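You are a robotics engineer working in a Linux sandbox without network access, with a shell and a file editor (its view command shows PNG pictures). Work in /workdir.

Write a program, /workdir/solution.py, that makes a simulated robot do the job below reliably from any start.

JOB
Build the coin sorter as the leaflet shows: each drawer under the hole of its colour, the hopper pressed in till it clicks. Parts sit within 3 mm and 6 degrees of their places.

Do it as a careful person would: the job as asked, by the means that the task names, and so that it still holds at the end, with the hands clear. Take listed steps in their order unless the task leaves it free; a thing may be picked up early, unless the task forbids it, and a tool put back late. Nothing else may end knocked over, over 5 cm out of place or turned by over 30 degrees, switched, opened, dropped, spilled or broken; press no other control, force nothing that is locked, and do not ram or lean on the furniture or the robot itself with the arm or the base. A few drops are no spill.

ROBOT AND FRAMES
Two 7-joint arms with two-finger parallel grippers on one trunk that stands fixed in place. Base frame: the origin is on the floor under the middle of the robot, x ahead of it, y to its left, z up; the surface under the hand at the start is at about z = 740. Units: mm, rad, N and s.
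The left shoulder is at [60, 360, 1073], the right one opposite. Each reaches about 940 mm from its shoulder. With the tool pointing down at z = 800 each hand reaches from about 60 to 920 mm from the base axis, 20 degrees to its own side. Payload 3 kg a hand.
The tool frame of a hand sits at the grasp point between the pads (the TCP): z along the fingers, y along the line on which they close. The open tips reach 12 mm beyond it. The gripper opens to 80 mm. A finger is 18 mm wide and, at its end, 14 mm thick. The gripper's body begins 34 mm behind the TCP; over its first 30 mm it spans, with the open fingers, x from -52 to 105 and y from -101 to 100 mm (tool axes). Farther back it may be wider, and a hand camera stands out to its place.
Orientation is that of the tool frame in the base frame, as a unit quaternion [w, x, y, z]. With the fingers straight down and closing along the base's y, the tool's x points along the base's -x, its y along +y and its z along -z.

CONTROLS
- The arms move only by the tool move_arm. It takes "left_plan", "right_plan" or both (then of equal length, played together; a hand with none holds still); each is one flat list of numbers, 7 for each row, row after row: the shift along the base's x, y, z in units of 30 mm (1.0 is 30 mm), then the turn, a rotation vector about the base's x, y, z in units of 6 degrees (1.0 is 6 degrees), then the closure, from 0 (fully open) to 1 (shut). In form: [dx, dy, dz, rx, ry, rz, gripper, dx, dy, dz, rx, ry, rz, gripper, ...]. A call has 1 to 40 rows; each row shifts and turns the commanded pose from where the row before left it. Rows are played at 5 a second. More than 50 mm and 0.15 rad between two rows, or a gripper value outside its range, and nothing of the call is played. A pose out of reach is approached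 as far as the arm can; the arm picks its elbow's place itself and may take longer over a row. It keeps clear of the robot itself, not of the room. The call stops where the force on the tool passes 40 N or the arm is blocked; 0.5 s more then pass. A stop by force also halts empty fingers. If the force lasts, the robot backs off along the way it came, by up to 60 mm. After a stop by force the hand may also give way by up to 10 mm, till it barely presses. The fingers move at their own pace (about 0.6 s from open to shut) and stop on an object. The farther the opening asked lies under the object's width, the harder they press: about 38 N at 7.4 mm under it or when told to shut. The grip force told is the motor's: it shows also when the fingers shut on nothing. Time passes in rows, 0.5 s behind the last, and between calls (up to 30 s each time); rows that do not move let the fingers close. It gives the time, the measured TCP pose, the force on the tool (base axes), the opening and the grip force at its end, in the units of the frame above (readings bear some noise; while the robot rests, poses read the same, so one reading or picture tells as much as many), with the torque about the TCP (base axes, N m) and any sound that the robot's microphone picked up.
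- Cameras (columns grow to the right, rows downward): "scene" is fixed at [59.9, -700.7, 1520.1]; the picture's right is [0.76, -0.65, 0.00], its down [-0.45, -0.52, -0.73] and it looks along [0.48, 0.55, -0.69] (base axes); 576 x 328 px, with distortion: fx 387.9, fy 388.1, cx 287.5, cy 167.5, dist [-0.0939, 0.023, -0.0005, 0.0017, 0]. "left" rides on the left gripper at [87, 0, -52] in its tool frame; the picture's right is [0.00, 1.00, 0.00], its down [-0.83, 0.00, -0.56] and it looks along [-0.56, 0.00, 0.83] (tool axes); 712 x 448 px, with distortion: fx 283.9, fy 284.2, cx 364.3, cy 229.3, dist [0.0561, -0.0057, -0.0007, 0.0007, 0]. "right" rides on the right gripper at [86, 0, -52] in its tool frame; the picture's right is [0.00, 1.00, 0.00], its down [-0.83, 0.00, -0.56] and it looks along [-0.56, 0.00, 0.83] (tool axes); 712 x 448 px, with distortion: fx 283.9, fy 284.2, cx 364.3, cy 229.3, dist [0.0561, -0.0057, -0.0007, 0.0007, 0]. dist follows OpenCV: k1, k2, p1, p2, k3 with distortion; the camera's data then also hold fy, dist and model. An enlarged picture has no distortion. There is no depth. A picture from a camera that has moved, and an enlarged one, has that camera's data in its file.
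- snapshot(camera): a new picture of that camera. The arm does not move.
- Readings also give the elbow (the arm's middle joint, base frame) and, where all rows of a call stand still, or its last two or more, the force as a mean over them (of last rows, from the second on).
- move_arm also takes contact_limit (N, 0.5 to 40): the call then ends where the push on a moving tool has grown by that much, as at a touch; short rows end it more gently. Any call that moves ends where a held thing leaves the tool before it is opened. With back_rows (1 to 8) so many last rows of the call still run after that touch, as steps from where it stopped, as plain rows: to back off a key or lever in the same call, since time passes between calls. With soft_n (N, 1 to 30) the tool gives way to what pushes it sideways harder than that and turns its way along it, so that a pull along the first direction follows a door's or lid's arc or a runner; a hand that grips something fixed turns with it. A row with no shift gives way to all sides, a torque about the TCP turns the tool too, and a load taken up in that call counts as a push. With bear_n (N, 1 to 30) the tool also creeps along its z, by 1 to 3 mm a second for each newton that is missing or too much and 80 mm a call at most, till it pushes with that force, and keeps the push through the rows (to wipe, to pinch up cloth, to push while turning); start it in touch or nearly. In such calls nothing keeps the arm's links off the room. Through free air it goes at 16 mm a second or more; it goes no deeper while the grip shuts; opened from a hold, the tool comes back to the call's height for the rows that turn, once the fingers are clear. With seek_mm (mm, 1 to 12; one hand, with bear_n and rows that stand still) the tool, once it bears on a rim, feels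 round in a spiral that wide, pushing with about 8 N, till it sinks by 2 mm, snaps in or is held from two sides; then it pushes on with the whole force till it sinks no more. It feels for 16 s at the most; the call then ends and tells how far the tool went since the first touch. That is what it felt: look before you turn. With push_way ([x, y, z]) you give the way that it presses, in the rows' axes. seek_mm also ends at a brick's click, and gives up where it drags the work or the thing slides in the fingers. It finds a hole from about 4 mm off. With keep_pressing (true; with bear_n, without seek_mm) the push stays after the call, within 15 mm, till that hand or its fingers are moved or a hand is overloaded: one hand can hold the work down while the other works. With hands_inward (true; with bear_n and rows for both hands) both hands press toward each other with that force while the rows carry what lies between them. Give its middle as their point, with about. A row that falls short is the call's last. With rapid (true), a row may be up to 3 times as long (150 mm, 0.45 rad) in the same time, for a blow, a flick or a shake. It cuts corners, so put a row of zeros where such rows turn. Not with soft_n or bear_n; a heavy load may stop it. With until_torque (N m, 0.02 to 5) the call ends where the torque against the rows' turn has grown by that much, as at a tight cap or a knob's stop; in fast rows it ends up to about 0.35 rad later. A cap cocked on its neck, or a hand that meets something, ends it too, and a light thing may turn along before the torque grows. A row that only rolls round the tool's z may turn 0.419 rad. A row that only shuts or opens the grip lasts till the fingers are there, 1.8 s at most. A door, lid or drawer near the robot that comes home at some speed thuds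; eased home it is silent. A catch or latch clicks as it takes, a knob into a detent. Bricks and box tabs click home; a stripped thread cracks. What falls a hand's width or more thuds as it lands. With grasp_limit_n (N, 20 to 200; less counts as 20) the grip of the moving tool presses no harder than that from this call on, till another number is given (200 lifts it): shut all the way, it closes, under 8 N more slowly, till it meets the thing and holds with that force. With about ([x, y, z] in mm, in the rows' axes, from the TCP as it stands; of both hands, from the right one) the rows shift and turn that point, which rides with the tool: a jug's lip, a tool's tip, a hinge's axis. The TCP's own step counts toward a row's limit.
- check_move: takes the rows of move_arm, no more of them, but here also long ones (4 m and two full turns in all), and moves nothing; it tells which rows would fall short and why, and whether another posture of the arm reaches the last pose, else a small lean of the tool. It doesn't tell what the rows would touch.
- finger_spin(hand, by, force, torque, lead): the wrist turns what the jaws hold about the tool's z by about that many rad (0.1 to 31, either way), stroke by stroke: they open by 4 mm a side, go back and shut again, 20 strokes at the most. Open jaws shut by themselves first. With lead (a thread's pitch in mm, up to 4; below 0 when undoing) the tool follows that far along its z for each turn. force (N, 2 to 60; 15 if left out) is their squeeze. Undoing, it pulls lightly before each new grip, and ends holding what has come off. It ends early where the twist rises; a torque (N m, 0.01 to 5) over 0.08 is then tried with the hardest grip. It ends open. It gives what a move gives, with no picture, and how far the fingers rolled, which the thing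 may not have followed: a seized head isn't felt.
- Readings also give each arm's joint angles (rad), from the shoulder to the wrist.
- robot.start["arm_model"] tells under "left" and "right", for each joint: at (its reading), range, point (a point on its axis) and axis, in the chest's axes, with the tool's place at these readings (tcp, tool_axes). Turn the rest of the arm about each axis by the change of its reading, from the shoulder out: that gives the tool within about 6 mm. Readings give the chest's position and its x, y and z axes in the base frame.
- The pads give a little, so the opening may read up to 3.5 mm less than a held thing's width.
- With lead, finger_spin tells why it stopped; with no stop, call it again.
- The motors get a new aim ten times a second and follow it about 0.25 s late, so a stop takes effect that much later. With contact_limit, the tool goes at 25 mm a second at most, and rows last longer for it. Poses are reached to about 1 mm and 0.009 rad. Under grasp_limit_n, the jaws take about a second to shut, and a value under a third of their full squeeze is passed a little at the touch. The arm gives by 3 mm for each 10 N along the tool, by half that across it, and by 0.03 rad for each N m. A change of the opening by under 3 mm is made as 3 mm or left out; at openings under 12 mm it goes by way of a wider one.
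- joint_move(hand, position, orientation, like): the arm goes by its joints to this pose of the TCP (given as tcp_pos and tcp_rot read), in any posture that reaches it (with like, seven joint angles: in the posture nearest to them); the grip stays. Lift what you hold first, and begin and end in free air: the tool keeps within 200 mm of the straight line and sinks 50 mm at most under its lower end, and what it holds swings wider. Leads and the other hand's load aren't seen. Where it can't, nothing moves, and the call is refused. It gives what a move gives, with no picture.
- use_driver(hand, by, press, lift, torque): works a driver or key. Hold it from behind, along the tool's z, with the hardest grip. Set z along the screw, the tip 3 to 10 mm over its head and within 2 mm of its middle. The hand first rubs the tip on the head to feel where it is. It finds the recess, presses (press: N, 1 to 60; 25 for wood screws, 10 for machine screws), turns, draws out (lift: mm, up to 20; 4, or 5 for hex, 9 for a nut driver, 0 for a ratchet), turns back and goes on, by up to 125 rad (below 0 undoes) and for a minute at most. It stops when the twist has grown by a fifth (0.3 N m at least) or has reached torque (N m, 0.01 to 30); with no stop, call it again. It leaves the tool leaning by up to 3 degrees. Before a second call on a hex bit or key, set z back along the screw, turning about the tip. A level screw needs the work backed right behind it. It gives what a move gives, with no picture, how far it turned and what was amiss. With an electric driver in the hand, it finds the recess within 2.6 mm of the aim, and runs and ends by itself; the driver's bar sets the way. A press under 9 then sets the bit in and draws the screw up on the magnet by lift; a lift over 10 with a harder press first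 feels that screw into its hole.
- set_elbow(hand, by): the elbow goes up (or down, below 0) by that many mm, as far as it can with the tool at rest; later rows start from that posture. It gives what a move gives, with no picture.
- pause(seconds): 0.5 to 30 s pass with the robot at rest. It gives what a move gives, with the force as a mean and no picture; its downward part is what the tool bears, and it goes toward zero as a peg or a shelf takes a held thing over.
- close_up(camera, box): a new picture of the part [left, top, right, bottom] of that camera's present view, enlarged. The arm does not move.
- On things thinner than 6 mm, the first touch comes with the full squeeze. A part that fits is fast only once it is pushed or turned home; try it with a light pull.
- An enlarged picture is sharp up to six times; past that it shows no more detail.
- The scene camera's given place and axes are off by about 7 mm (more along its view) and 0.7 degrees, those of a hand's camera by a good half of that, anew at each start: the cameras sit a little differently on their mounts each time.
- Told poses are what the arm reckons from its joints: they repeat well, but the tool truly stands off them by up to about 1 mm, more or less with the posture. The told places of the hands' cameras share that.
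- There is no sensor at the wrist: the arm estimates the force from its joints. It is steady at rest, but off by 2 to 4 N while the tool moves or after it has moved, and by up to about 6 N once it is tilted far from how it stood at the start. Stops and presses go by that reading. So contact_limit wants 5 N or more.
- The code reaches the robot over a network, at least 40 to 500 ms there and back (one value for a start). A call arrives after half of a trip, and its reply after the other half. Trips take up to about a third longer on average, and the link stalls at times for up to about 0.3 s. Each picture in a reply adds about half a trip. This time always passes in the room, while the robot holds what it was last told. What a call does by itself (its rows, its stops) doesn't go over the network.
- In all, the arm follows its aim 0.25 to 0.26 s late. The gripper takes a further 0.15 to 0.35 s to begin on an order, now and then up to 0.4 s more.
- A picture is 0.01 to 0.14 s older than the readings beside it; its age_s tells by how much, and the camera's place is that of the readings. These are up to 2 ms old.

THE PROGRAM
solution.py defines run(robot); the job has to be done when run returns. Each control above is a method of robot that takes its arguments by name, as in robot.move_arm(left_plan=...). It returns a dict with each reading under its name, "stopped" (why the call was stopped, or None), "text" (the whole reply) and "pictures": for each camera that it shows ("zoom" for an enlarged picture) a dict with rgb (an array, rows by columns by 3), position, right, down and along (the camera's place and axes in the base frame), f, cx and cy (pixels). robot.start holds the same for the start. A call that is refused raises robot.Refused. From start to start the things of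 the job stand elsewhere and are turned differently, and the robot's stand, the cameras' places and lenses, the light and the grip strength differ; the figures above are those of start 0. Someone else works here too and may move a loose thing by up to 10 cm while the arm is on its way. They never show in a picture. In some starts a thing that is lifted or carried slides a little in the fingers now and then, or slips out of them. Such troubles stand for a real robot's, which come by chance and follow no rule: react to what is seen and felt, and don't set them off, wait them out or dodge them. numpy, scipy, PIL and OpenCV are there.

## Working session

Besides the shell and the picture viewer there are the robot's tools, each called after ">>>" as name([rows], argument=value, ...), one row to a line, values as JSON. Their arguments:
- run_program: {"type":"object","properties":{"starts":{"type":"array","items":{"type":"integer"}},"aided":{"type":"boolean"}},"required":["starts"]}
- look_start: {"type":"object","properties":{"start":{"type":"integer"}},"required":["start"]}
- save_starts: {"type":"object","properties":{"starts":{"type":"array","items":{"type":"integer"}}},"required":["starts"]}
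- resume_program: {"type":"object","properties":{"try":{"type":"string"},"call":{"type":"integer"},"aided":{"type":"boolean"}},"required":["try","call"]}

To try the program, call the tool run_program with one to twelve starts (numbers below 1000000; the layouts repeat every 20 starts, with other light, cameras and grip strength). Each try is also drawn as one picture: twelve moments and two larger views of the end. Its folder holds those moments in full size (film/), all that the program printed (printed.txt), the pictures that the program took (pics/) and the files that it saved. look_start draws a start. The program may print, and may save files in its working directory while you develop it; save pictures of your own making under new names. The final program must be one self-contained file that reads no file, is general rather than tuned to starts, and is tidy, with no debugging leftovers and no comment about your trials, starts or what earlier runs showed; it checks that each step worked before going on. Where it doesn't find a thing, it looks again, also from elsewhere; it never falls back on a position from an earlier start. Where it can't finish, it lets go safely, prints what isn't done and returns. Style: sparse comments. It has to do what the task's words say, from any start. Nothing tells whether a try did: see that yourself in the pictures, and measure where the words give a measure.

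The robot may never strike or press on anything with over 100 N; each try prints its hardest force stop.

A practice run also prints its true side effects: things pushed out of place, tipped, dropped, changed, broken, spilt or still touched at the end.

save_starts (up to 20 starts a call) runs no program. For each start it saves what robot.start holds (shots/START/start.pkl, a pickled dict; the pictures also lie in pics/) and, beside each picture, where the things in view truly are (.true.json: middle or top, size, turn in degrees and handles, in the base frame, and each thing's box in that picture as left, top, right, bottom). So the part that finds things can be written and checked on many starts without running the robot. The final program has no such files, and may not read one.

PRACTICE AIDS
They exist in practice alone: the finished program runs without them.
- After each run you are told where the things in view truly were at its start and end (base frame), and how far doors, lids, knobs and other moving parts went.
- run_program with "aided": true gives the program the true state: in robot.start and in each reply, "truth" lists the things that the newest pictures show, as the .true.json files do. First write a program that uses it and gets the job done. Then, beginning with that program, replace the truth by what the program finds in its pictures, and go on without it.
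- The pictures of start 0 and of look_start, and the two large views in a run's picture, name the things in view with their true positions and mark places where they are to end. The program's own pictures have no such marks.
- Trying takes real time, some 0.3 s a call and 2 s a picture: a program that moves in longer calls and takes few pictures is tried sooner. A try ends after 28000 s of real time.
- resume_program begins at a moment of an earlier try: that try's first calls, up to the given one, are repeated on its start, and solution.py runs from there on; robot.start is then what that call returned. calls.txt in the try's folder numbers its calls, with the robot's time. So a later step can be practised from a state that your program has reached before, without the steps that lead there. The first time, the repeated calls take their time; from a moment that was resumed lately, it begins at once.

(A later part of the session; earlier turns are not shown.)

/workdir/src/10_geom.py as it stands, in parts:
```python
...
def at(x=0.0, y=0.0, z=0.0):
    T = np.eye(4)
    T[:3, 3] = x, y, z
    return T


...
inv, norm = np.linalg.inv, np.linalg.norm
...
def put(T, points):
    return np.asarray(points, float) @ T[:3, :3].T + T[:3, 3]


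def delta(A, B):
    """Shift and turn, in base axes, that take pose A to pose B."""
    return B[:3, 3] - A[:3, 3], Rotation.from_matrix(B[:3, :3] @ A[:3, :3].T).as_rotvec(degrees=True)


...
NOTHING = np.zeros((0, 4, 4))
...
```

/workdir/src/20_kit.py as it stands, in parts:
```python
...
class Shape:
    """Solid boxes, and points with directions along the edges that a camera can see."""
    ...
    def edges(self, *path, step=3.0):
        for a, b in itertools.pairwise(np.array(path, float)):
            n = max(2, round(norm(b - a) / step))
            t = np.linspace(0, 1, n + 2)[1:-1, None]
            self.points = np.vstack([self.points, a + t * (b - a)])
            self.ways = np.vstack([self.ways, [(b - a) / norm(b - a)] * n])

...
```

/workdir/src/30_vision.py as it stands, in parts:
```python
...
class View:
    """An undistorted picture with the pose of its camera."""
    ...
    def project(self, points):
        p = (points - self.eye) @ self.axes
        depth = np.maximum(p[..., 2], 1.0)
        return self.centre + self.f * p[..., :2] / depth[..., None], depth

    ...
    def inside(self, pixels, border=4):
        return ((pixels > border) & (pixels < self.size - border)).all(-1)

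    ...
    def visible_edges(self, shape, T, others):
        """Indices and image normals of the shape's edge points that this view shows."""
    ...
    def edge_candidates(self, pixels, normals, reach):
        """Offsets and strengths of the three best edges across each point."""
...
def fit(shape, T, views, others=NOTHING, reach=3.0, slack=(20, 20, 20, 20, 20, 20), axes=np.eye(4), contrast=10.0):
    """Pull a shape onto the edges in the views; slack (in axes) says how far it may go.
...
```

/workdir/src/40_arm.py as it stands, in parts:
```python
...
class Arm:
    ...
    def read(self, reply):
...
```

>>> run_program(starts=[12,13,14,15,16,17,18,19], aided=true)

```text
start 12: the program ran to its end; ended at 94 s after 70 calls; force stops 0; side effects: none; picture: runs/011_start12/film.png
truly, at the start (base frame, mm): tall divider middle [593.0, 66.0, 792.0], turned -90.0 degrees; short divider middle [508.0, 66.0, 784.0], turned -90.0 degrees; coin ramp middle [398.0, 193.0, 762.0], turned -141.0 degrees; front pane middle [613.0, -361.0, 786.0], turned -90.0 degrees; yellow coin drawer middle [423.0, -14.0, 761.0], turned -167.0 degrees; red coin drawer middle [411.0, -104.0, 761.0], turned -78.0 degrees; green coin drawer middle [438.0, -192.0, 761.0], turned -11.0 degrees; sorter lid middle [503.0, -361.0, 782.0], turned -90.0 degrees; coin hopper middle [404.0, -352.0, 762.0], turned -92.0 degrees; sorter case middle [547.0, -99.0, 806.0], turned -90.0 degrees; sorter leaflet middle [804.0, -208.0, 873.0], turned -92.0 degrees; sorter kit board middle [488.0, -99.0, 753.0], turned -90.0 degrees
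truly, at the end (base frame, mm): tall divider middle [593.0, 66.0, 792.0], turned -90.0 degrees; short divider middle [508.0, 66.0, 784.0], turned -90.0 degrees; coin ramp middle [398.0, 193.0, 762.0], turned -141.0 degrees; front pane middle [613.0, -361.0, 786.0], turned -90.0 degrees; yellow coin drawer middle [423.0, -14.0, 761.0], turned -167.0 degrees; red coin drawer middle [411.0, -104.0, 761.0], turned -78.0 degrees; green coin drawer middle [438.0, -192.0, 761.0], turned -11.0 degrees; sorter lid middle [503.0, -361.0, 782.0], turned -90.0 degrees; coin hopper middle [404.0, -352.0, 762.0], turned -92.0 degrees; sorter case middle [547.0, -99.0, 806.0], turned -90.0 degrees; sorter kit board middle [488.0, -99.0, 753.0], turned -90.0 degrees
found [545.93 -99.57 755.31]
right [ 0.74 -2.07 -3.33 -0.59 -0.06  0.25] [547.38 -98.93 757.9    0.     0.    -0.11] 31.4
left [ 4.8  -0.41 -4.27  0.01 -0.39  0.1 ] [ 546.01 -100.57  757.7     0.      0.     -0.13] 81.9

start 13: the program ran to its end; ended at 96 s after 64 calls; force stops 0; side effects: none; picture: runs/011_start13/film.png
truly, at the start (base frame, mm): tall divider middle [693.0, 16.0, 792.0], turned -90.0 degrees; short divider middle [608.0, 16.0, 784.0], turned -90.0 degrees; coin ramp middle [545.0, 204.0, 760.0], turned -98.0 degrees; front pane middle [713.0, -411.0, 786.0], turned -90.0 degrees; yellow coin drawer middle [491.0, -23.0, 761.0], turned -96.0 degrees; red coin drawer middle [484.0, -149.0, 761.0], turned -90.0 degrees; green coin drawer middle [464.0, -245.0, 761.0], turned -166.0 degrees; sorter lid middle [592.0, -396.0, 782.0], turned 87.0 degrees; coin hopper middle [469.0, -426.0, 762.0], turned -72.0 degrees; sorter case middle [647.0, -149.0, 806.0], turned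 -90.0 degrees; sorter kit board middle [588.0, -149.0, 753.0], turned -90.0 degrees
truly, at the end (base frame, mm): tall divider middle [693.0, 16.0, 792.0], turned -90.0 degrees; short divider middle [608.0, 16.0, 784.0], turned -90.0 degrees; coin ramp middle [545.0, 204.0, 760.0], turned -98.0 degrees; front pane middle [713.0, -411.0, 786.0], turned -90.0 degrees; yellow coin drawer middle [491.0, -23.0, 761.0], turned -96.0 degrees; red coin drawer middle [484.0, -149.0, 761.0], turned -90.0 degrees; green coin drawer middle [464.0, -245.0, 761.0], turned -166.0 degrees; sorter lid middle [592.0, -396.0, 782.0], turned 87.0 degrees; coin hopper middle [469.0, -426.0, 762.0], turned -72.0 degrees; sorter case middle [647.0, -149.0, 806.0], turned -90.0 degrees; sorter kit board middle [588.0, -149.0, 753.0], turned -90.0 degrees; sorter leaflet middle [923.0, -106.0, 873.0], turned -84.0 degrees
found [ 645.92 -151.31  758.56]
right [-1.1   2.41  3.74  0.18  0.3   0.15] [ 647.4  -149.68  758.12    0.      0.      0.04] 34.6
left [-2.9   3.55  2.36 -0.02  0.02 -0.03] [ 646.88 -147.97  758.9     0.      0.     -0.27] 82.8

start 14: the program ran to its end; ended at 90 s after 70 calls; force stops 0; side effects: none; picture: runs/011_start14/film.png
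truly, at the start (base frame, mm): tall divider middle [693.0, 116.0, 792.0], turned -90.0 degrees; short divider middle [608.0, 116.0, 784.0], turned -90.0 degrees; coin ramp middle [674.0, 247.0, 754.0], turned 64.0 degrees; front pane middle [713.0, -311.0, 786.0], turned -90.0 degrees; yellow coin drawer middle [530.0, 56.0, 761.0], turned 73.0 degrees; red coin drawer middle [522.0, -73.0, 761.0], turned 96.0 degrees; green coin drawer middle [426.0, -137.0, 760.0], turned -148.0 degrees; sorter lid middle [586.0, -329.0, 781.0], turned -6.0 degrees; coin hopper middle [486.0, -232.0, 762.0], turned 14.0 degrees; sorter case middle [647.0, -49.0, 806.0], turned -90.0 degrees; sorter kit board middle [588.0, -49.0, 753.0], turned -90.0 degrees; sorter leaflet middle [905.0, -5.0, 873.0], turned -83.0 degrees
truly, at the end (base frame, mm): tall divider middle [693.0, 116.0, 792.0], turned -90.0 degrees; short divider middle [608.0, 116.0, 784.0], turned -90.0 degrees; coin ramp middle [674.0, 247.0, 754.0], turned 64.0 degrees; front pane middle [713.0, -311.0, 786.0], turned -90.0 degrees; yellow coin drawer middle [530.0, 56.0, 761.0], turned 73.0 degrees; red coin drawer middle [522.0, -73.0, 761.0], turned 96.0 degrees; green coin drawer middle [426.0, -137.0, 760.0], turned -148.0 degrees; sorter lid middle [586.0, -329.0, 781.0], turned -6.0 degrees; coin hopper middle [486.0, -232.0, 762.0], turned 14.0 degrees; sorter case middle [647.0, -49.0, 806.0], turned -90.0 degrees; sorter kit board middle [588.0, -49.0, 753.0], turned -90.0 degrees; sorter leaflet middle [905.0, -5.0, 873.0], turned -83.0 degrees
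found [644.07 -45.04 754.09]
right [-1.8   0.39  0.42 -0.52 -0.24 -0.43] [647.42 -48.55 758.24   0.     0.     0.08] 31.7
left [ 0.82 -1.46  4.86 -0.28 -0.55 -0.08] [647.85 -49.71 758.51   0.     0.    -0.09] 80.2

start 15: the program ran to its end; ended at 81 s after 64 calls; force stops 0; side effects: none; picture: runs/011_start15/film.png
truly, at the start (base frame, mm): tall divider middle [693.0, 16.0, 792.0], turned -90.0 degrees; short divider middle [608.0, 16.0, 784.0], turned -90.0 degrees; coin ramp middle [483.0, 193.0, 760.0], turned -4.0 degrees; front pane middle [713.0, -411.0, 786.0], turned -90.0 degrees; yellow coin drawer middle [540.0, -45.0, 761.0], turned -17.0 degrees; red coin drawer middle [485.0, -149.0, 761.0], turned -90.0 degrees; green coin drawer middle [536.0, -236.0, 761.0], turned -81.0 degrees; sorter lid middle [604.0, -411.0, 782.0], turned -90.0 degrees; coin hopper middle [528.0, -368.0, 762.0], turned 85.0 degrees; sorter case middle [647.0, -149.0, 806.0], turned -90.0 degrees; sorter kit board middle [588.0, -149.0, 753.0], turned -90.0 degrees
truly, at the end (base frame, mm): tall divider middle [693.0, 16.0, 792.0], turned -90.0 degrees; short divider middle [608.0, 16.0, 784.0], turned -90.0 degrees; coin ramp middle [483.0, 193.0, 760.0], turned -4.0 degrees; front pane middle [713.0, -411.0, 786.0], turned -90.0 degrees; yellow coin drawer middle [540.0, -45.0, 761.0], turned -17.0 degrees; red coin drawer middle [485.0, -149.0, 761.0], turned -90.0 degrees; green coin drawer middle [536.0, -236.0, 761.0], turned -81.0 degrees; sorter lid middle [604.0, -411.0, 782.0], turned -90.0 degrees; coin hopper middle [528.0, -368.0, 762.0], turned 85.0 degrees; sorter case middle [647.0, -149.0, 806.0], turned -90.0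 degrees; sorter kit board middle [588.0, -149.0, 753.0], turned -90.0 degrees
found [ 639.69 -147.34  757.7 ]
right [-1.3   4.18  0.88 -0.28  0.06  0.13] [ 646.06 -148.33  758.8     0.      0.      0.18] 30.2
left [-0.26  2.7  -8.68 -0.17  0.35 -0.14] [ 648.02 -147.94  757.91    0.      0.      0.22] 70.2

start 16: the program ran to its end; ended at 109 s after 70 calls; force stops 0; side effects: none; picture: runs/011_start16/film.png
truly, at the start (base frame, mm): tall divider middle [643.0, 16.0, 792.0], turned -90.0 degrees; short divider middle [558.0, 16.0, 784.0], turned -90.0 degrees; coin ramp middle [529.0, 104.0, 754.0], turned -19.0 degrees; front pane middle [663.0, -411.0, 786.0], turned -90.0 degrees; yellow coin drawer middle [489.0, -18.0, 761.0], turned 49.0 degrees; red coin drawer middle [458.0, -153.0, 761.0], turned 179.0 degrees; green coin drawer middle [379.0, -257.0, 761.0], turned 165.0 degrees; sorter lid middle [554.0, -411.0, 782.0], turned -90.0 degrees; coin hopper middle [477.0, -358.0, 762.0], turned 90.0 degrees; sorter case middle [597.0, -149.0, 806.0], turned -90.0 degrees; sorter kit board middle [538.0, -149.0, 753.0], turned -90.0 degrees
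truly, at the end (base frame, mm): tall divider middle [643.0, 16.0, 792.0], turned -90.0 degrees; short divider middle [558.0, 16.0, 784.0], turned -90.0 degrees; coin ramp middle [529.0, 104.0, 754.0], turned -19.0 degrees; front pane middle [663.0, -411.0, 786.0], turned -90.0 degrees; yellow coin drawer middle [489.0, -18.0, 761.0], turned 49.0 degrees; red coin drawer middle [458.0, -153.0, 761.0], turned 179.0 degrees; green coin drawer middle [379.0, -257.0, 761.0], turned 165.0 degrees; sorter lid middle [554.0, -411.0, 782.0], turned -90.0 degrees; coin hopper middle [477.0, -358.0, 762.0], turned 90.0 degrees; sorter case middle [597.0, -149.0, 806.0], turned -90.0 degrees; sorter kit board middle [538.0, -149.0, 753.0], turned -90.0 degrees; sorter leaflet middle [832.0, -98.0, 873.0], turned -90.0 degrees
found [ 597.59 -146.68  749.04]
right [ -2.02   2.63 -10.38   0.19   0.11  -0.11] [ 596.64 -148.19  759.09    0.      0.     -0.08] 35.9
left [ 2.06 -1.26  1.76 -0.34 -0.08  0.44] [ 598.3  -148.58  759.53    0.      0.     -0.09] 95.3

start 17: the program crashed; ended at 65 s after 49 calls; force stops 0; side effects: none; picture: runs/011_start17/film.png
truly, at the start (base frame, mm): tall divider middle [793.0, 66.0, 792.0], turned -90.0 degrees; short divider middle [708.0, 66.0, 784.0], turned -90.0 degrees; coin ramp middle [602.0, 177.0, 754.0], turned 2.0 degrees; front pane middle [813.0, -361.0, 786.0], turned -90.0 degrees; yellow coin drawer middle [627.0, 21.0, 761.0], turned 171.0 degrees; red coin drawer middle [585.0, -99.0, 761.0], turned -90.0 degrees; green coin drawer middle [527.0, -300.0, 760.0], turned 92.0 degrees; sorter lid middle [704.0, -361.0, 782.0], turned -90.0 degrees; coin hopper middle [617.0, -375.0, 762.0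], turned -159.0 degrees; sorter kit board middle [688.0, -99.0, 753.0], turned -90.0 degrees; sorter case middle [747.0, -99.0, 806.0], turned -90.0 degrees
truly, at the end (base frame, mm): tall divider middle [793.0, 66.0, 792.0], turned -90.0 degrees; short divider middle [708.0, 66.0, 784.0], turned -90.0 degrees; coin ramp middle [602.0, 177.0, 754.0], turned 2.0 degrees; front pane middle [813.0, -361.0, 786.0], turned -90.0 degrees; yellow coin drawer middle [627.0, 21.0, 761.0], turned 171.0 degrees; red coin drawer middle [585.0, -99.0, 761.0], turned -90.0 degrees; green coin drawer middle [527.0, -300.0, 760.0], turned 92.0 degrees; sorter lid middle [704.0, -361.0, 782.0], turned -90.0 degrees; coin hopper middle [617.0, -375.0, 762.0], turned -159.0 degrees; sorter case middle [747.0, -99.0, 806.0], turned -90.0 degrees; sorter kit board middle [688.0, -99.0, 753.0], turned -90.0 degrees; sorter leaflet middle [1025.0, -90.0, 873.0], turned -102.0 degrees
found [743.57 -98.75 754.5 ]
right [ 1.28  2.93  1.05 -0.21 -0.19  0.14] [747.54 -98.72 757.78   0.     0.     0.01] 31.0
Traceback (most recent call last):
  File "solution.py", line 643, in run
    c.calibrate(arm)
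    ~~~~~~~~~~~^^^^^
  File "solution.py", line 607, in calibrate
    raise Trouble(f"the {arm.name} camera could not be calibrated")
<run_path>.Trouble: the left camera could not be calibrated

start 18: the program ran to its end; ended at 93 s after 70 calls; force stops 0; side effects: none; picture: runs/011_start18/film.png
truly, at the start (base frame, mm): tall divider middle [643.0, 166.0, 792.0], turned -90.0 degrees; short divider middle [558.0, 166.0, 784.0], turned -90.0 degrees; coin ramp middle [438.0, 182.0, 761.0], turned 9.0 degrees; front pane middle [663.0, -261.0, 786.0], turned -90.0 degrees; yellow coin drawer middle [434.0, 81.0, 761.0], turned -90.0 degrees; red coin drawer middle [434.0, 1.0, 761.0], turned -90.0 degrees; green coin drawer middle [381.0, -81.0, 761.0], turned 104.0 degrees; sorter lid middle [551.0, -281.0, 782.0], turned 75.0 degrees; coin hopper middle [426.0, -270.0, 762.0], turned -139.0 degrees; sorter case middle [597.0, 1.0, 806.0], turned -90.0 degrees; sorter kit board middle [538.0, 1.0, 753.0], turned -90.0 degrees; sorter leaflet middle [843.0, 126.0, 873.0], turned -90.0 degrees
truly, at the end (base frame, mm): tall divider middle [643.0, 166.0, 792.0], turned -90.0 degrees; short divider middle [558.0, 166.0, 784.0], turned -90.0 degrees; coin ramp middle [438.0, 182.0, 761.0], turned 9.0 degrees; front pane middle [663.0, -261.0, 786.0], turned -90.0 degrees; yellow coin drawer middle [434.0, 81.0, 761.0], turned -90.0 degrees; red coin drawer middle [434.0, 1.0, 761.0], turned -90.0 degrees; green coin drawer middle [381.0, -81.0, 761.0], turned 104.0 degrees; sorter lid middle [551.0, -281.0, 782.0], turned 75.0 degrees; coin hopper middle [426.0, -270.0, 762.0], turned -139.0 degrees; sorter case middle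 [597.0, 1.0, 806.0], turned -90.0 degrees; sorter kit board middle [538.0, 1.0, 753.0], turned -90.0 degrees; sorter leaflet middle [843.0, 126.0, 873.0], turned -90.0 degrees
found [596.77   1.7  757.96]
right [ 1.08 -1.2   2.17 -0.14 -0.19 -0.24] [596.32   1.05 758.67   0.     0.    -0.09] 30.3
left [-0.08 -0.42 -5.96 -0.3   0.08  0.18] [598.08   0.89 758.16   0.     0.    -0.13] 81.5

start 19: the program ran to its end; ended at 89 s after 70 calls; force stops 0; side effects: none; picture: runs/011_start19/film.png
truly, at the start (base frame, mm): tall divider middle [743.0, 166.0, 792.0], turned -90.0 degrees; short divider middle [658.0, 166.0, 784.0], turned -90.0 degrees; coin ramp middle [538.0, 331.0, 759.0], turned 109.0 degrees; front pane middle [763.0, -261.0, 786.0], turned -90.0 degrees; yellow coin drawer middle [534.0, 81.0, 761.0], turned -90.0 degrees; red coin drawer middle [534.0, 1.0, 761.0], turned -90.0 degrees; green coin drawer middle [582.0, -106.0, 761.0], turned 137.0 degrees; sorter lid middle [653.0, -261.0, 782.0], turned -90.0 degrees; coin hopper middle [548.0, -251.0, 762.0], turned 167.0 degrees; sorter case middle [697.0, 1.0, 806.0], turned -90.0 degrees
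truly, at the end (base frame, mm): tall divider middle [743.0, 166.0, 792.0], turned -90.0 degrees; short divider middle [658.0, 166.0, 784.0], turned -90.0 degrees; coin ramp middle [538.0, 331.0, 759.0], turned 109.0 degrees; front pane middle [763.0, -261.0, 786.0], turned -90.0 degrees; yellow coin drawer middle [534.0, 81.0, 761.0], turned -90.0 degrees; red coin drawer middle [534.0, 1.0, 761.0], turned -90.0 degrees; green coin drawer middle [582.0, -106.0, 761.0], turned 137.0 degrees; sorter lid middle [653.0, -261.0, 782.0], turned -90.0 degrees; coin hopper middle [548.0, -251.0, 762.0], turned 167.0 degrees; sorter case middle [697.0, 1.0, 806.0], turned -90.0 degrees; sorter kit board middle [638.0, 1.0, 753.0], turned -90.0 degrees
found [696.23   3.5  758.77]
right [-2.28 -1.51  3.69 -0.35 -0.12 -0.17] [697.46   0.47 758.23   0.     0.    -0.12] 30.0
left [ 2.65  5.24  4.7   0.2  -0.04  0.43] [695.97   0.33 759.25   0.     0.    -0.09] 78.5
```

```bash
cd /workdir && mkdir -p data && for d in runs/009_* runs/010_* runs/011_*; do n=${d##*start}; [ -f $d/shots.pkl ] && cp $d/shots.pkl data/s$n.pkl; done; ls data; cat > dev/lib.py <<'EOF'
import glob, pickle, sys, time
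exec(''.join(open(f).read() for f in sorted(glob.glob('/workdir/src/*.py'))))
np.set_printoptions(suppress=True, linewidth=170, precision=2)
def load(n):
    d = pickle.load(open(f'/workdir/data/s{n}.pkl', 'rb'))
    for s in d['shots']:
        s['view'] = View(s['pic'], d['mount'][s['arm']], s['hands'])
    return d
def truth(n):
    import json
    out = {}
    for f in glob.glob(f'/workdir/shots/{n}/**/*.true.json', recursive=True):
        j = json.load(open(f))
        for t in (j if isinstance(j, list) else j.get('things', j)):
            out[t['name']] = t
    return out
def drawn(view, items=(), s=1.0, flip=True, others=NOTHING):
    im = cv2.resize(view.rgb.astype(np.uint8)[..., ::-1], None, fx=s, fy=s, interpolation=cv2.INTER_CUBIC)
    for k, (shape, T) in enumerate(items):
        i, _ = view.visible_edges(shape, T, others)
        for u in view.project(put(T, shape.points[i]))[0]:
            cv2.circle(im, (int(round(((u[0]+.5)*s-.5)*4)), int(round(((u[1]+.5)*s-.5)*4))), 4, [(255,0,255),(255,255,0),(0,255,255)][k%3], -1, cv2.LINE_AA, 2)
    return np.ascontiguousarray(im[::-1, ::-1]) if flip else im
def sheet(ims, cols=2, out='/workdir/m.png', labels=None):
    h = max(i.shape[0] for i in ims); w = max(i.shape[1] for i in ims)
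    W = np.zeros((h*((len(ims)+cols-1)//cols), w*cols, 3), np.uint8)
    for k, i in enumerate(ims):
        i = i.copy()
        if labels: cv2.putText(i, str(labels[k]), (4, 16), 0, 0.55, (0, 255, 255), 1, cv2.LINE_AA)
        W[(k//cols)*h:(k//cols)*h+i.shape[0], (k%cols)*w:(k%cols)*w+i.shape[1]] = i
    cv2.imwrite(out, W)
def six(T): return np.r_[delta(np.eye(4), T)]
EOF
cat tab.py; python3 -c "
exec(open('dev/lib.py').read())
ims=[]
for n in (0,3):
    d=load(n)
    ims+=[drawn(s['view'],flip=False) for s in d['shots'] if s['tag']=='finger'][:1]
    ims+=[drawn(s['view'],flip=False) for s in d['shots'] if s['tag']=='find']
sheet(ims)
"
```

```text
s0.pkl
s1.pkl
s10.pkl
s11.pkl
s12.pkl
s13.pkl
s14.pkl
s15.pkl
s16.pkl
s18.pkl
s19.pkl
s2.pkl
s3.pkl
s4.pkl
s5.pkl
s8.pkl
s9.pkl
import json,glob
for s in range(20):
    T={}
    for f in glob.glob(f'shots/{s}/pics/*.true.json'):
        for t in json.load(open(f))['things']: T[t['name']]=t
    print('--',s)
    for n in sorted(T):
        t=T[n]; print('   ',n.ljust(20),t['centre'],t['size'],t['yaw'],t['tilt'],t['foot_top_z'],{k:v for k,v in t.items() if k not in('name','centre','size','yaw','tilt','foot_top_z','box')})
```

View /workdir/m.png

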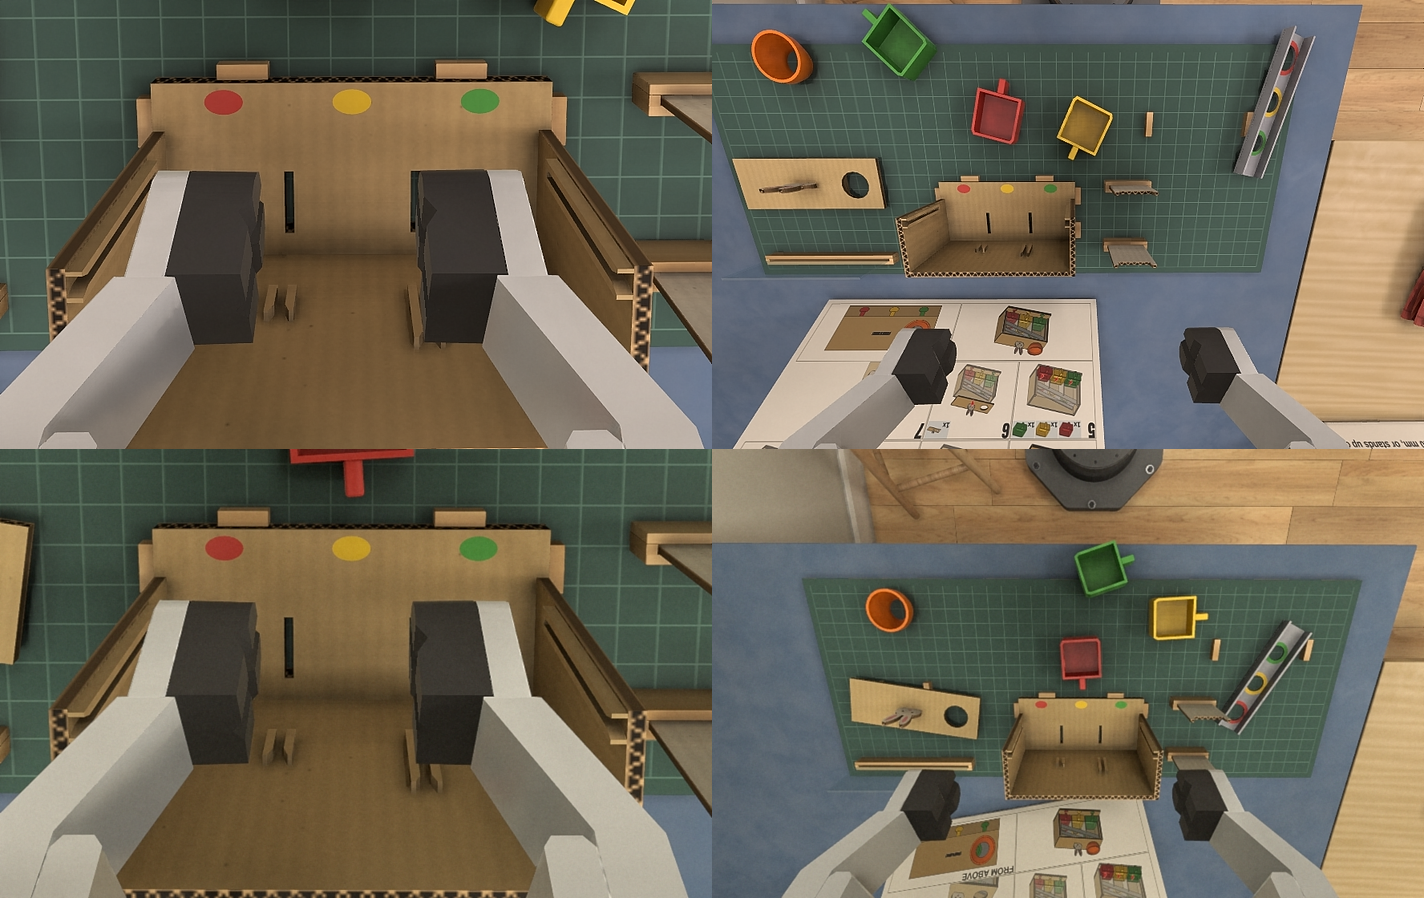

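```bash
cd /workdir && cat > dev/finger.py <<'EOF'
exec(open('/workdir/dev/lib.py').read())
N=[0,1,2,3,4,5,8,9,10,11,12,13,14,15,16,18,19]
D={n:load(n) for n in N}
s=[s for s in D[0]['shots'] if s['tag']=='finger'][0]
v=s['view']; E=inv(s['tool'])@v.pose
px=dict(E=(424,171),A=(487,170),F=(521,170),G=(548,276),B=(497,276),C=(489,342),D=(427,343))
P={}
for k,u in px.items():
    ray=E[:3,:3]@np.append((np.array(u)-v.centre)/v.f,1); p=E[:3,3]+ray*(9-E[0,3])/ray[0]; p[1]-=s['width']/2; P[k]=p; print(k,p)
paths=['EAF','FG','ABCD','BG']
def shape(P,w):
    sh=Shape()
    for side in (1,-1):
        for path in paths:
            for a,b in zip(path,path[1:]):
                pa,pb=[(P[k]+(0,w/2,0))*(1,side,1) for k in (a,b)]
                t=np.linspace(0,1,8)[1:-1,None]
                sh.points=np.vstack([sh.points,pa+t*(pb-pa)]); sh.ways=np.vstack([sh.ways,[(pb-pa)/norm(pb-pa)]*6])
    return sh
groups=[]
for n in N:
    for arm in ('left','right'):
        sh=[s for s in D[n]['shots'] if s['arm']==arm and (s['tag']=='finger' or (s['tag']=='survey' and s['pic']['f']<300))]
        for s in sh: s['view'].hands=NOTHING
        groups.append((n,arm,sh))
off=np.zeros((len(groups),3))
keys=list(P)
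for it,reach in enumerate((2.0,1.0,0.6,0.5)):
    obs=[]
    for g,(n,arm,sh) in enumerate(groups):
        for s in sh:
            m=shape(P,s['width']); v=s['view']
            T,sc=fit(m,s['tool']@at(*off[g]),[v],reach=reach,slack=(5,5,5,.001,.001,.001))
            i,nr=v.visible_edges(m,T,NOTHING); pix,_=v.project(put(T,m.points[i]))
            o,st=v.edge_candidates(pix,nr,2.0)
            ok=st[:,0]>8
            obs.append((g,s,i[ok],nr[ok],(pix*nr).sum(1)[ok]+o[ok,0]))
    def res(z):
        Q=dict(zip(keys,z[:21].reshape(7,3))); o=z[21:].reshape(-1,3); out=[]
        cache={}
        for g,s,i,nr,pl in obs:
            w=round(s['width'],1)
            if w not in cache: cache[w]=shape(Q,w).points
            pix,_=s['view'].project(put(s['tool'],cache[w][i]+o[g]))
            out.append((pix*nr).sum(1)-pl)
        return np.r_[np.concatenate(out),o.ravel()*0.3,(z[:21]-np.ravel([P[k] for k in keys]))*0.3]
    z=least_squares(res,np.r_[np.ravel([P[k] for k in keys]),off.ravel()],loss='soft_l1',f_scale=0.5,max_nfev=8).x
    P=dict(zip(keys,z[:21].reshape(7,3))); off=z[21:].reshape(-1,3); print(np.median(abs(res(z))))
print(P); print(off.std(0), off.mean(0)); 
for g,o in zip(groups,off): print(g[0],g[1],o, [s['width'] for s in g[2]])
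EOF
time python3 dev/finger.py
```

```text
E [ 9.   -0.5   8.58]
A [9.   8.47 8.66]
F [ 9.   13.3   8.62]
G [ 9.   13.41 -6.85]
B [ 9.    7.14 -6.79]
C [  9.     4.86 -14.48]
D [  9.    -2.2  -14.52]
0.6328882307871027
0.44809100604101104
0.4188898202302198
0.3932636407176773
{'E': array([ 8.17, -0.21,  9.85]), 'A': array([ 7.99, 10.08, 10.28]), 'F': array([ 9.13, 14.24,  9.35]), 'G': array([ 9.19, 14.33, -5.75]), 'B': array([12.45,  7.26, -8.13]), 'C': array([-3.88,  7.17, -8.3 ]), 'D': array([-0.7 , -2.07, -9.62])}
[0.61 0.63 0.47] [-0.12 -0.01  0.14]
0 left [ 0.89 -0.52  0.58] [79.9, 23.8]
0 right [-0.46 -0.82 -0.18] [79.9, 79.9, 23.8]
1 left [-0.8  -0.78 -0.51] [80.0, 24.5]
1 right [-0.22  0.73  0.98] [80.0, 80.0, 24.0]
2 left [-0.96 -0.03 -0.41] [80.1, 24.1]
2 right [0.12 0.44 0.62] [80.1, 80.1, 24.1]
3 left [0.14 0.92 0.84] [80.1, 23.5]
3 right [-0.63 -0.49  0.47] [80.1, 80.1, 24.4]
4 left [ 0.27 -0.92  0.44] [79.9, 24.4]
4 right [-0.48  0.39  0.18] [79.9, 79.9, 24.4]
5 left [-1.11  0.41 -0.23] [79.9, 24.1]
5 right [0.49 0.38 0.66] [79.9, 79.9, 23.8]
8 left [ 0.75 -0.67  0.19] [80.0, 23.9]
8 right [-0.55  0.49 -0.28] [80.0, 80.0, 24.3]
9 left [0.69 0.31 0.52] [79.9, 24.5]
9 right [-0.56 -0.8  -0.2 ] [79.9, 79.9, 23.6]
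10 left [-0.18  0.83  0.37] [80.0, 23.7]
10 right [-0.11 -0.38  1.34] [80.0, 80.0, 24.1]
11 left [ 0.17 -0.98  0.55] [80.2, 23.9]
11 right [-0.74  0.44  0.45] [80.2, 80.2, 23.9]
12 left [ 0.46 -1.03  0.02] [80.1, 23.7]
12 right [-0.34  0.39  0.3 ] [80.1, 80.1, 23.7]
13 left [ 0.77  1.35 -0.22] [80.0, 23.8]
13 right [-0.41 -0.55  0.4 ] [80.0, 80.0, 23.8]
14 left [-0.64 -1.09 -0.56] [79.9, 23.5]
14 right [-0.17  0.24 -0.01] [79.9, 79.9, 23.8]
15 left [-0.78  0.57 -0.24] [80.1, 24.0]
15 right [ 0.69  0.02 -0.08] [80.1, 80.1, 23.7]
16 left [-0.79  0.21 -0.86] [80.0, 24.0]
16 right [0.47 0.55 0.03] [80.0, 80.0, 23.6]
18 left [-1.    0.17 -0.39] [80.0, 23.6]
18 right [-0.02  0.26 -0.08] [80.0, 80.0, 24.4]
19 left [ 1.19 -0.26  0.11] [80.0, 23.8]
19 right [-0.4  -0.11 -0.21] [80.0, 80.0, 23.6]
real	0m27.971s
user	0m29.603s
sys	0m2.145s
```

```bash
cd /workdir && python3 - <<'EOF'
s=open('dev/finger.py').read()
s=s.replace("paths=['EAF','FG','ABCD','BG']","paths=['EAF','FG','ABC','BG']\nP['C']=np.array([-6,7.,-7]); P['E'][1]=1.5")
s=s.replace("(s['tag']=='finger' or (s['tag']=='survey' and s['pic']['f']<300))","s['tag']!='finger' and s['width']>79 and s['view'].inside(s['view'].project(put(s['tool'],[(9,54,9),(9,-54,9),(-6,48,-8),(-6,-48,-8)]))[0]).all()")
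s=s.replace("s['view'].hands=NOTHING","s['view'].hands=NOTHING; s['width']=80.0")
s=s.replace("for k in keys]))*0.3]","for k in keys]))*np.tile([30,.3,.3],7)]")
s=s.replace("[s['width'] for s in g[2]]","len(g[2])")
open('dev/finger.py','w').write(s+'''
sh=shape(P,80)
sheet([drawn(groups[g][2][0]['view'],[(sh,groups[g][2][0]['tool']@at(*off[g]))],s=3,flip=False)[900:1300,400:1800] for g in (0,7,20)],1)
''')
EOF
time python3 dev/finger.py | tail -40 | head -12
```

```text
0.39638644083657937
0.39411633597234186
0.40172315650079327
0.3474793145351782
{'E': array([ 8.99, -1.12, 10.75]), 'A': array([ 8.64, 10.96, 11.41]), 'F': array([ 8.74, 15.84, 11.25]), 'G': array([ 8.85, 15.89, -4.45]), 'B': array([ 8.98, 10.54, -3.85]), 'C': array([-6.  ,  8.34, -5.68]), 'D': array([  9.  ,  -2.2 , -14.52])}
[0.68 0.63 0.51] [-2.07 -0.08  0.09]
0 left [-0.87 -0.84  0.31] 1
0 right [-2.52 -1.   -0.36] 3
1 left [-2.55 -0.8  -0.65] 1
1 right [-2.12  0.69  0.93] 5
2 left [-2.86 -0.06 -1.  ] 1
2 right [-1.82  0.39  0.67] 3
real	0m12.603s
user	0m14.041s
sys	0m1.997s
```

View /workdir/m.png

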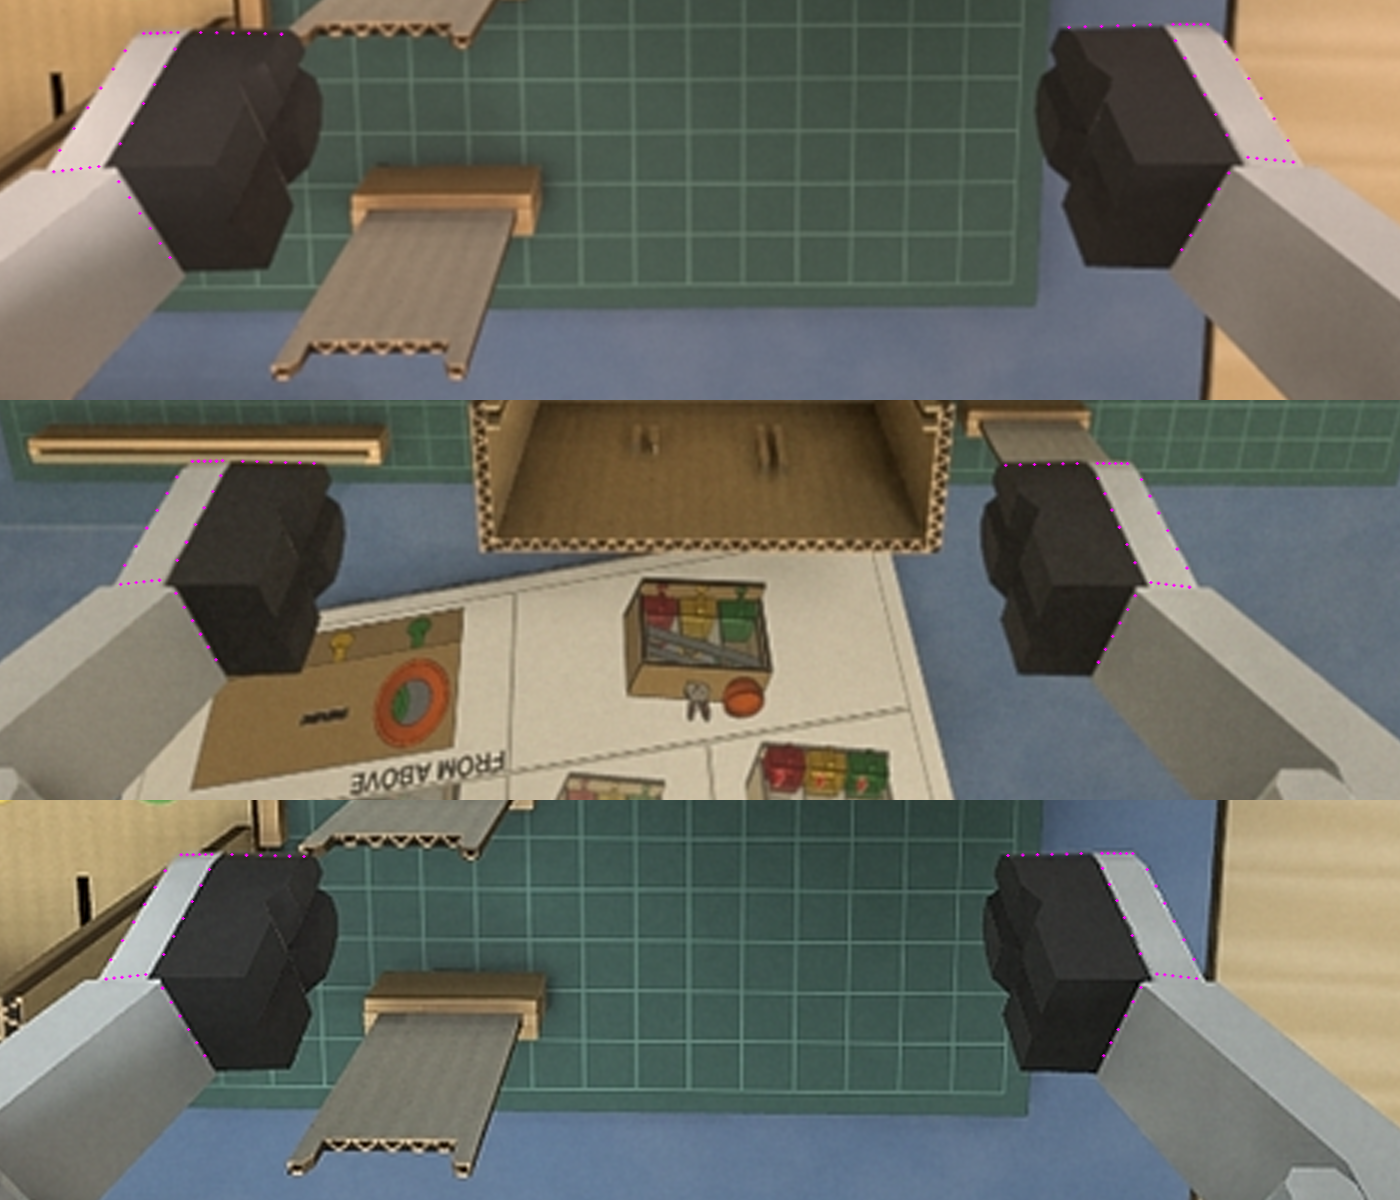

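```bash
cd /workdir && cat > dev/finger.py <<'EOF'
exec(open('/workdir/dev/lib.py').read())
N=[0,1,2,3,4,5,8,9,10,11,12,13,14,15,16,18,19]
D={n:load(n) for n in N}
S=np.array([[(9,8.7,9.3),(9,7.8,-6.5)],[(9,7.3,-7),(-7,7.2,-7)],[(9,8,-6.6),(9,14,-6.6)],[(9,0,9.3),(9,13.5,9.3)],[(9,14,9),(9,14,-6.5)]],float)+(0,40,0)
def shape(S):
    sh=Shape()
    for side in (1,-1):
        for a,b in S*(1,side,1): sh.edges(a,b,step=1e3); 
    sh=Shape()
    for side in (1,-1):
        for pa,pb in S*(1,side,1):
            t=np.linspace(0,1,8)[1:-1,None]
            sh.points=np.vstack([sh.points,pa+t*(pb-pa)]); sh.ways=np.vstack([sh.ways,[(pb-pa)/norm(pb-pa)]*6])
    return sh
groups=[]
for n in N:
    for arm in ('left','right'):
        sh=[s for s in D[n]['shots'] if s['arm']==arm and s['width']>79 and s['view'].inside(s['view'].project(put(s['tool'],[(9,54,9),(9,-54,9),(-6,48,-8),(-6,-48,-8)]))[0]).all()]
        for s in sh: s['view'].hands=NOTHING
        groups.append((n,arm,sh))
off=np.zeros((len(groups),3)); S0=S.copy()
for it,reach in enumerate((2.0,1.0,0.6,0.5,0.5)):
    obs=[]; m=shape(S)
    for g,(n,arm,sh) in enumerate(groups):
        T0=[]
        for s in sh:
            v=s['view']
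            T,sc=fit(m,s['tool']@at(*off[g]),[v],reach=reach,slack=(5,5,5,.001,.001,.001))
            i,nr=v.visible_edges(m,T,NOTHING); pix,_=v.project(put(T,m.points[i]))
            o,st=v.edge_candidates(pix,nr,2.0)
            ok=st[:,0]>8; T0.append((inv(s['tool'])@T)[:3,3])
            obs.append((g,s,i[ok],nr[ok],(pix*nr).sum(1)[ok]+o[ok,0]))
        if it==4: print(n,arm,np.mean(T0,0),np.std(T0,0),round(sc,2))
    def res(z):
        pts=shape(z[:30].reshape(5,2,3)).points; o=z[30:].reshape(-1,3); out=[]
        for g,s,i,nr,pl in obs:
            pix,_=s['view'].project(put(s['tool'],pts[i]+o[g]))
            out.append((pix*nr).sum(1)-pl)
        return np.r_[np.concatenate(out),np.repeat(o.mean(0),400)*3,(z[:30]-S0.ravel())*0.5]
    z=least_squares(res,np.r_[S.ravel(),off.ravel()],loss='soft_l1',f_scale=0.5,max_nfev=8).x
    S=z[:30].reshape(5,2,3); off=z[30:].reshape(-1,3); print(np.median(abs(res(z)[:-1230])))
print(S.tolist().__repr__() if 0 else np.round(S,2).tolist()); print(off.std(0), off.mean(0))
EOF
time python3 dev/finger.py | tail -22
```

```text
9 right [-0.19 -0.68 -0.33] [0.14 0.07 0.1 ] 0.6
10 left [0.33 0.73 0.11] [0. 0. 0.] 0.61
10 right [-0.16 -0.63  1.12] [0.16 0.14 0.1 ] 0.66
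11 left [ 0.43 -1.02  0.23] [0. 0. 0.] 0.55
11 right [-0.32  0.22 -0.16] [0.13 0.1  0.07] 0.64
12 left [ 0.95 -0.94 -0.17] [0. 0. 0.] 0.75
12 right [-0.26  0.45  0.25] [0.19 0.06 0.19] 0.65
13 left [ 0.67  1.5  -0.32] [0. 0. 0.] 0.63
13 right [ 0.03 -0.68  0.06] [0.13 0.13 0.12] 0.69
14 left [-0.34 -0.81 -0.86] [0. 0. 0.] 0.72
14 right [-0.03  0.05  0.18] [0.2  0.06 0.04] 0.66
15 left [-0.49  0.5  -0.08] [0. 0. 0.] 0.57
15 right [ 1.37  0.15 -0.14] [0.08 0.12 0.12] 0.69
16 left [-0.89  0.29 -0.95] [0. 0. 0.] 0.72
16 right [ 0.97  0.35 -0.  ] [0.2  0.13 0.08] 0.73
18 left [-1.46  0.14 -0.09] [0. 0. 0.] 0.59
18 right [ 0.46  0.18 -0.43] [0.18 0.05 0.12] 0.78
19 left [ 1.47 -0.43  0.09] [0. 0. 0.] 0.61
19 right [-0.33 -0.06 -0.41] [0.16 0.05 0.04] 0.72
0.3046948255188511
[[[9.14, 49.23, 7.51], [10.25, 48.69, -1.32]], [[-1.74, 48.17, -5.9], [-12.73, 48.25, -5.69]], [[7.8, 47.95, -5.16], [9.16, 53.93, -6.08]], [[5.28, 40.01, 12.2], [6.21, 53.52, 11.77]], [[8.91, 54.25, 9.03], [9.84, 53.72, -6.1]]]
[0.65 0.6  0.49] [-0.   -0.06  0.  ]
real	0m16.157s
user	0m19.381s
sys	0m1.813s
```

```bash
cd /workdir && python3 - <<'EOF'
s=open('dev/finger.py').read()
s=s.replace(",float)+(0,40,0)",",float)[[0,1,2,3]]+(0,40,0)\nS=np.vstack([S,S*(1,-1,1)])")
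a=s.index("def shape(S):"); b=s.index("groups=[]")
s=s[:a]+'''def shape(S):
    sh=Shape(); t=np.linspace(0,1,8)[1:-1,None]
    sh.points=(S[:,None,0]+t*(S[:,None,1]-S[:,None,0])).reshape(-1,3); w=S[:,1]-S[:,0]; sh.ways=np.repeat(w/norm(w,axis=1)[:,None],6,0)
    return sh
'''+s[b:]
s=s.replace("z[:30].reshape(5,2,3)","z[:48].reshape(8,2,3)").replace("z[30:]","z[48:]").replace("(z[:30]-S0.ravel())*0.5","(z[:48]-S0.ravel())*0.4").replace("max_nfev=8","max_nfev=30").replace("np.repeat(o.mean(0),400)*3","np.repeat(o.mean(0),400)*.7").replace(":-1230",":-1248")
s+='''
r=res(z); k=0; E=[[] for _ in range(8)]
for g,s,i,nr,pl in obs:
    for j,e in zip(i,r[k:k+len(i)]): E[j//6].append(e)
    k+=len(i)
print([ (len(e),round(float(np.median(np.abs(e))),2)) for e in E])
'''
open('dev/finger.py','w').write(s)
EOF
time python3 dev/finger.py | tail -9
```

```text
16 right [0.61 0.45 0.09] [0.18 0.17 0.07] 0.89
18 left [-1.04  0.04 -0.31] [0. 0. 0.] 0.86
18 right [ 0.2   0.3  -0.31] [0.13 0.04 0.1 ] 0.91
19 left [ 1.13 -0.33  0.14] [0. 0. 0.] 0.84
19 right [-0.32 -0.14 -0.4 ] [0.11 0.09 0.08] 0.92
0.2990722195457636
[[[8.72, 49.27, 10.91], [8.88, 49.46, -3.72]], [[8.08, 47.98, -6.0], [-7.85, 47.96, -6.01]], [[9.21, 48.07, -6.04], [7.89, 53.96, -5.57]], [[6.34, 40.1, 11.39], [7.72, 53.56, 10.47]], [[9.4, -49.05, 10.62], [10.22, -48.7, -4.9]], [[7.73, -47.91, -6.17], [-8.15, -47.9, -6.23]], [[8.97, -47.78, -5.9], [8.87, -53.98, -5.75]], [[6.96, -40.02, 10.85], [8.06, -53.51, 10.29]]]
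[0.64 0.61 0.49] [-0.01  0.    0.01]
[(426, 0.29), (426, 0.22), (195, 0.37), (421, 0.38), (426, 0.25), (426, 0.21), (223, 0.38), (418, 0.46)]
real	0m21.867s
user	0m28.816s
sys	0m1.447s
```

```bash
cd /workdir && python3 -c "
exec(open('dev/lib.py').read())
ims=[];lab=[]
for n in (1,14):
    d=load(n); sv=[s for s in d['shots'] if s['tag']=='survey']
    print([(s['arm'],round(s['pic']['f'])) for s in sv])
    for k in (0,3,7): ims.append(drawn(sv[k]['view'])); lab.append((n,k))
sheet([ims[i] for i in (0,3,1,4,2,5)],2,labels=[lab[i] for i in (0,3,1,4,2,5)])
"
```

```text
[('right', 294), ('right', 587), ('right', 585), ('right', 628), ('right', 294), ('right', 590), ('right', 587), ('left', 294), ('left', 609)]
[('right', 294), ('right', 587), ('right', 585), ('right', 625), ('right', 294), ('right', 590), ('right', 587), ('left', 294), ('left', 604)]
```

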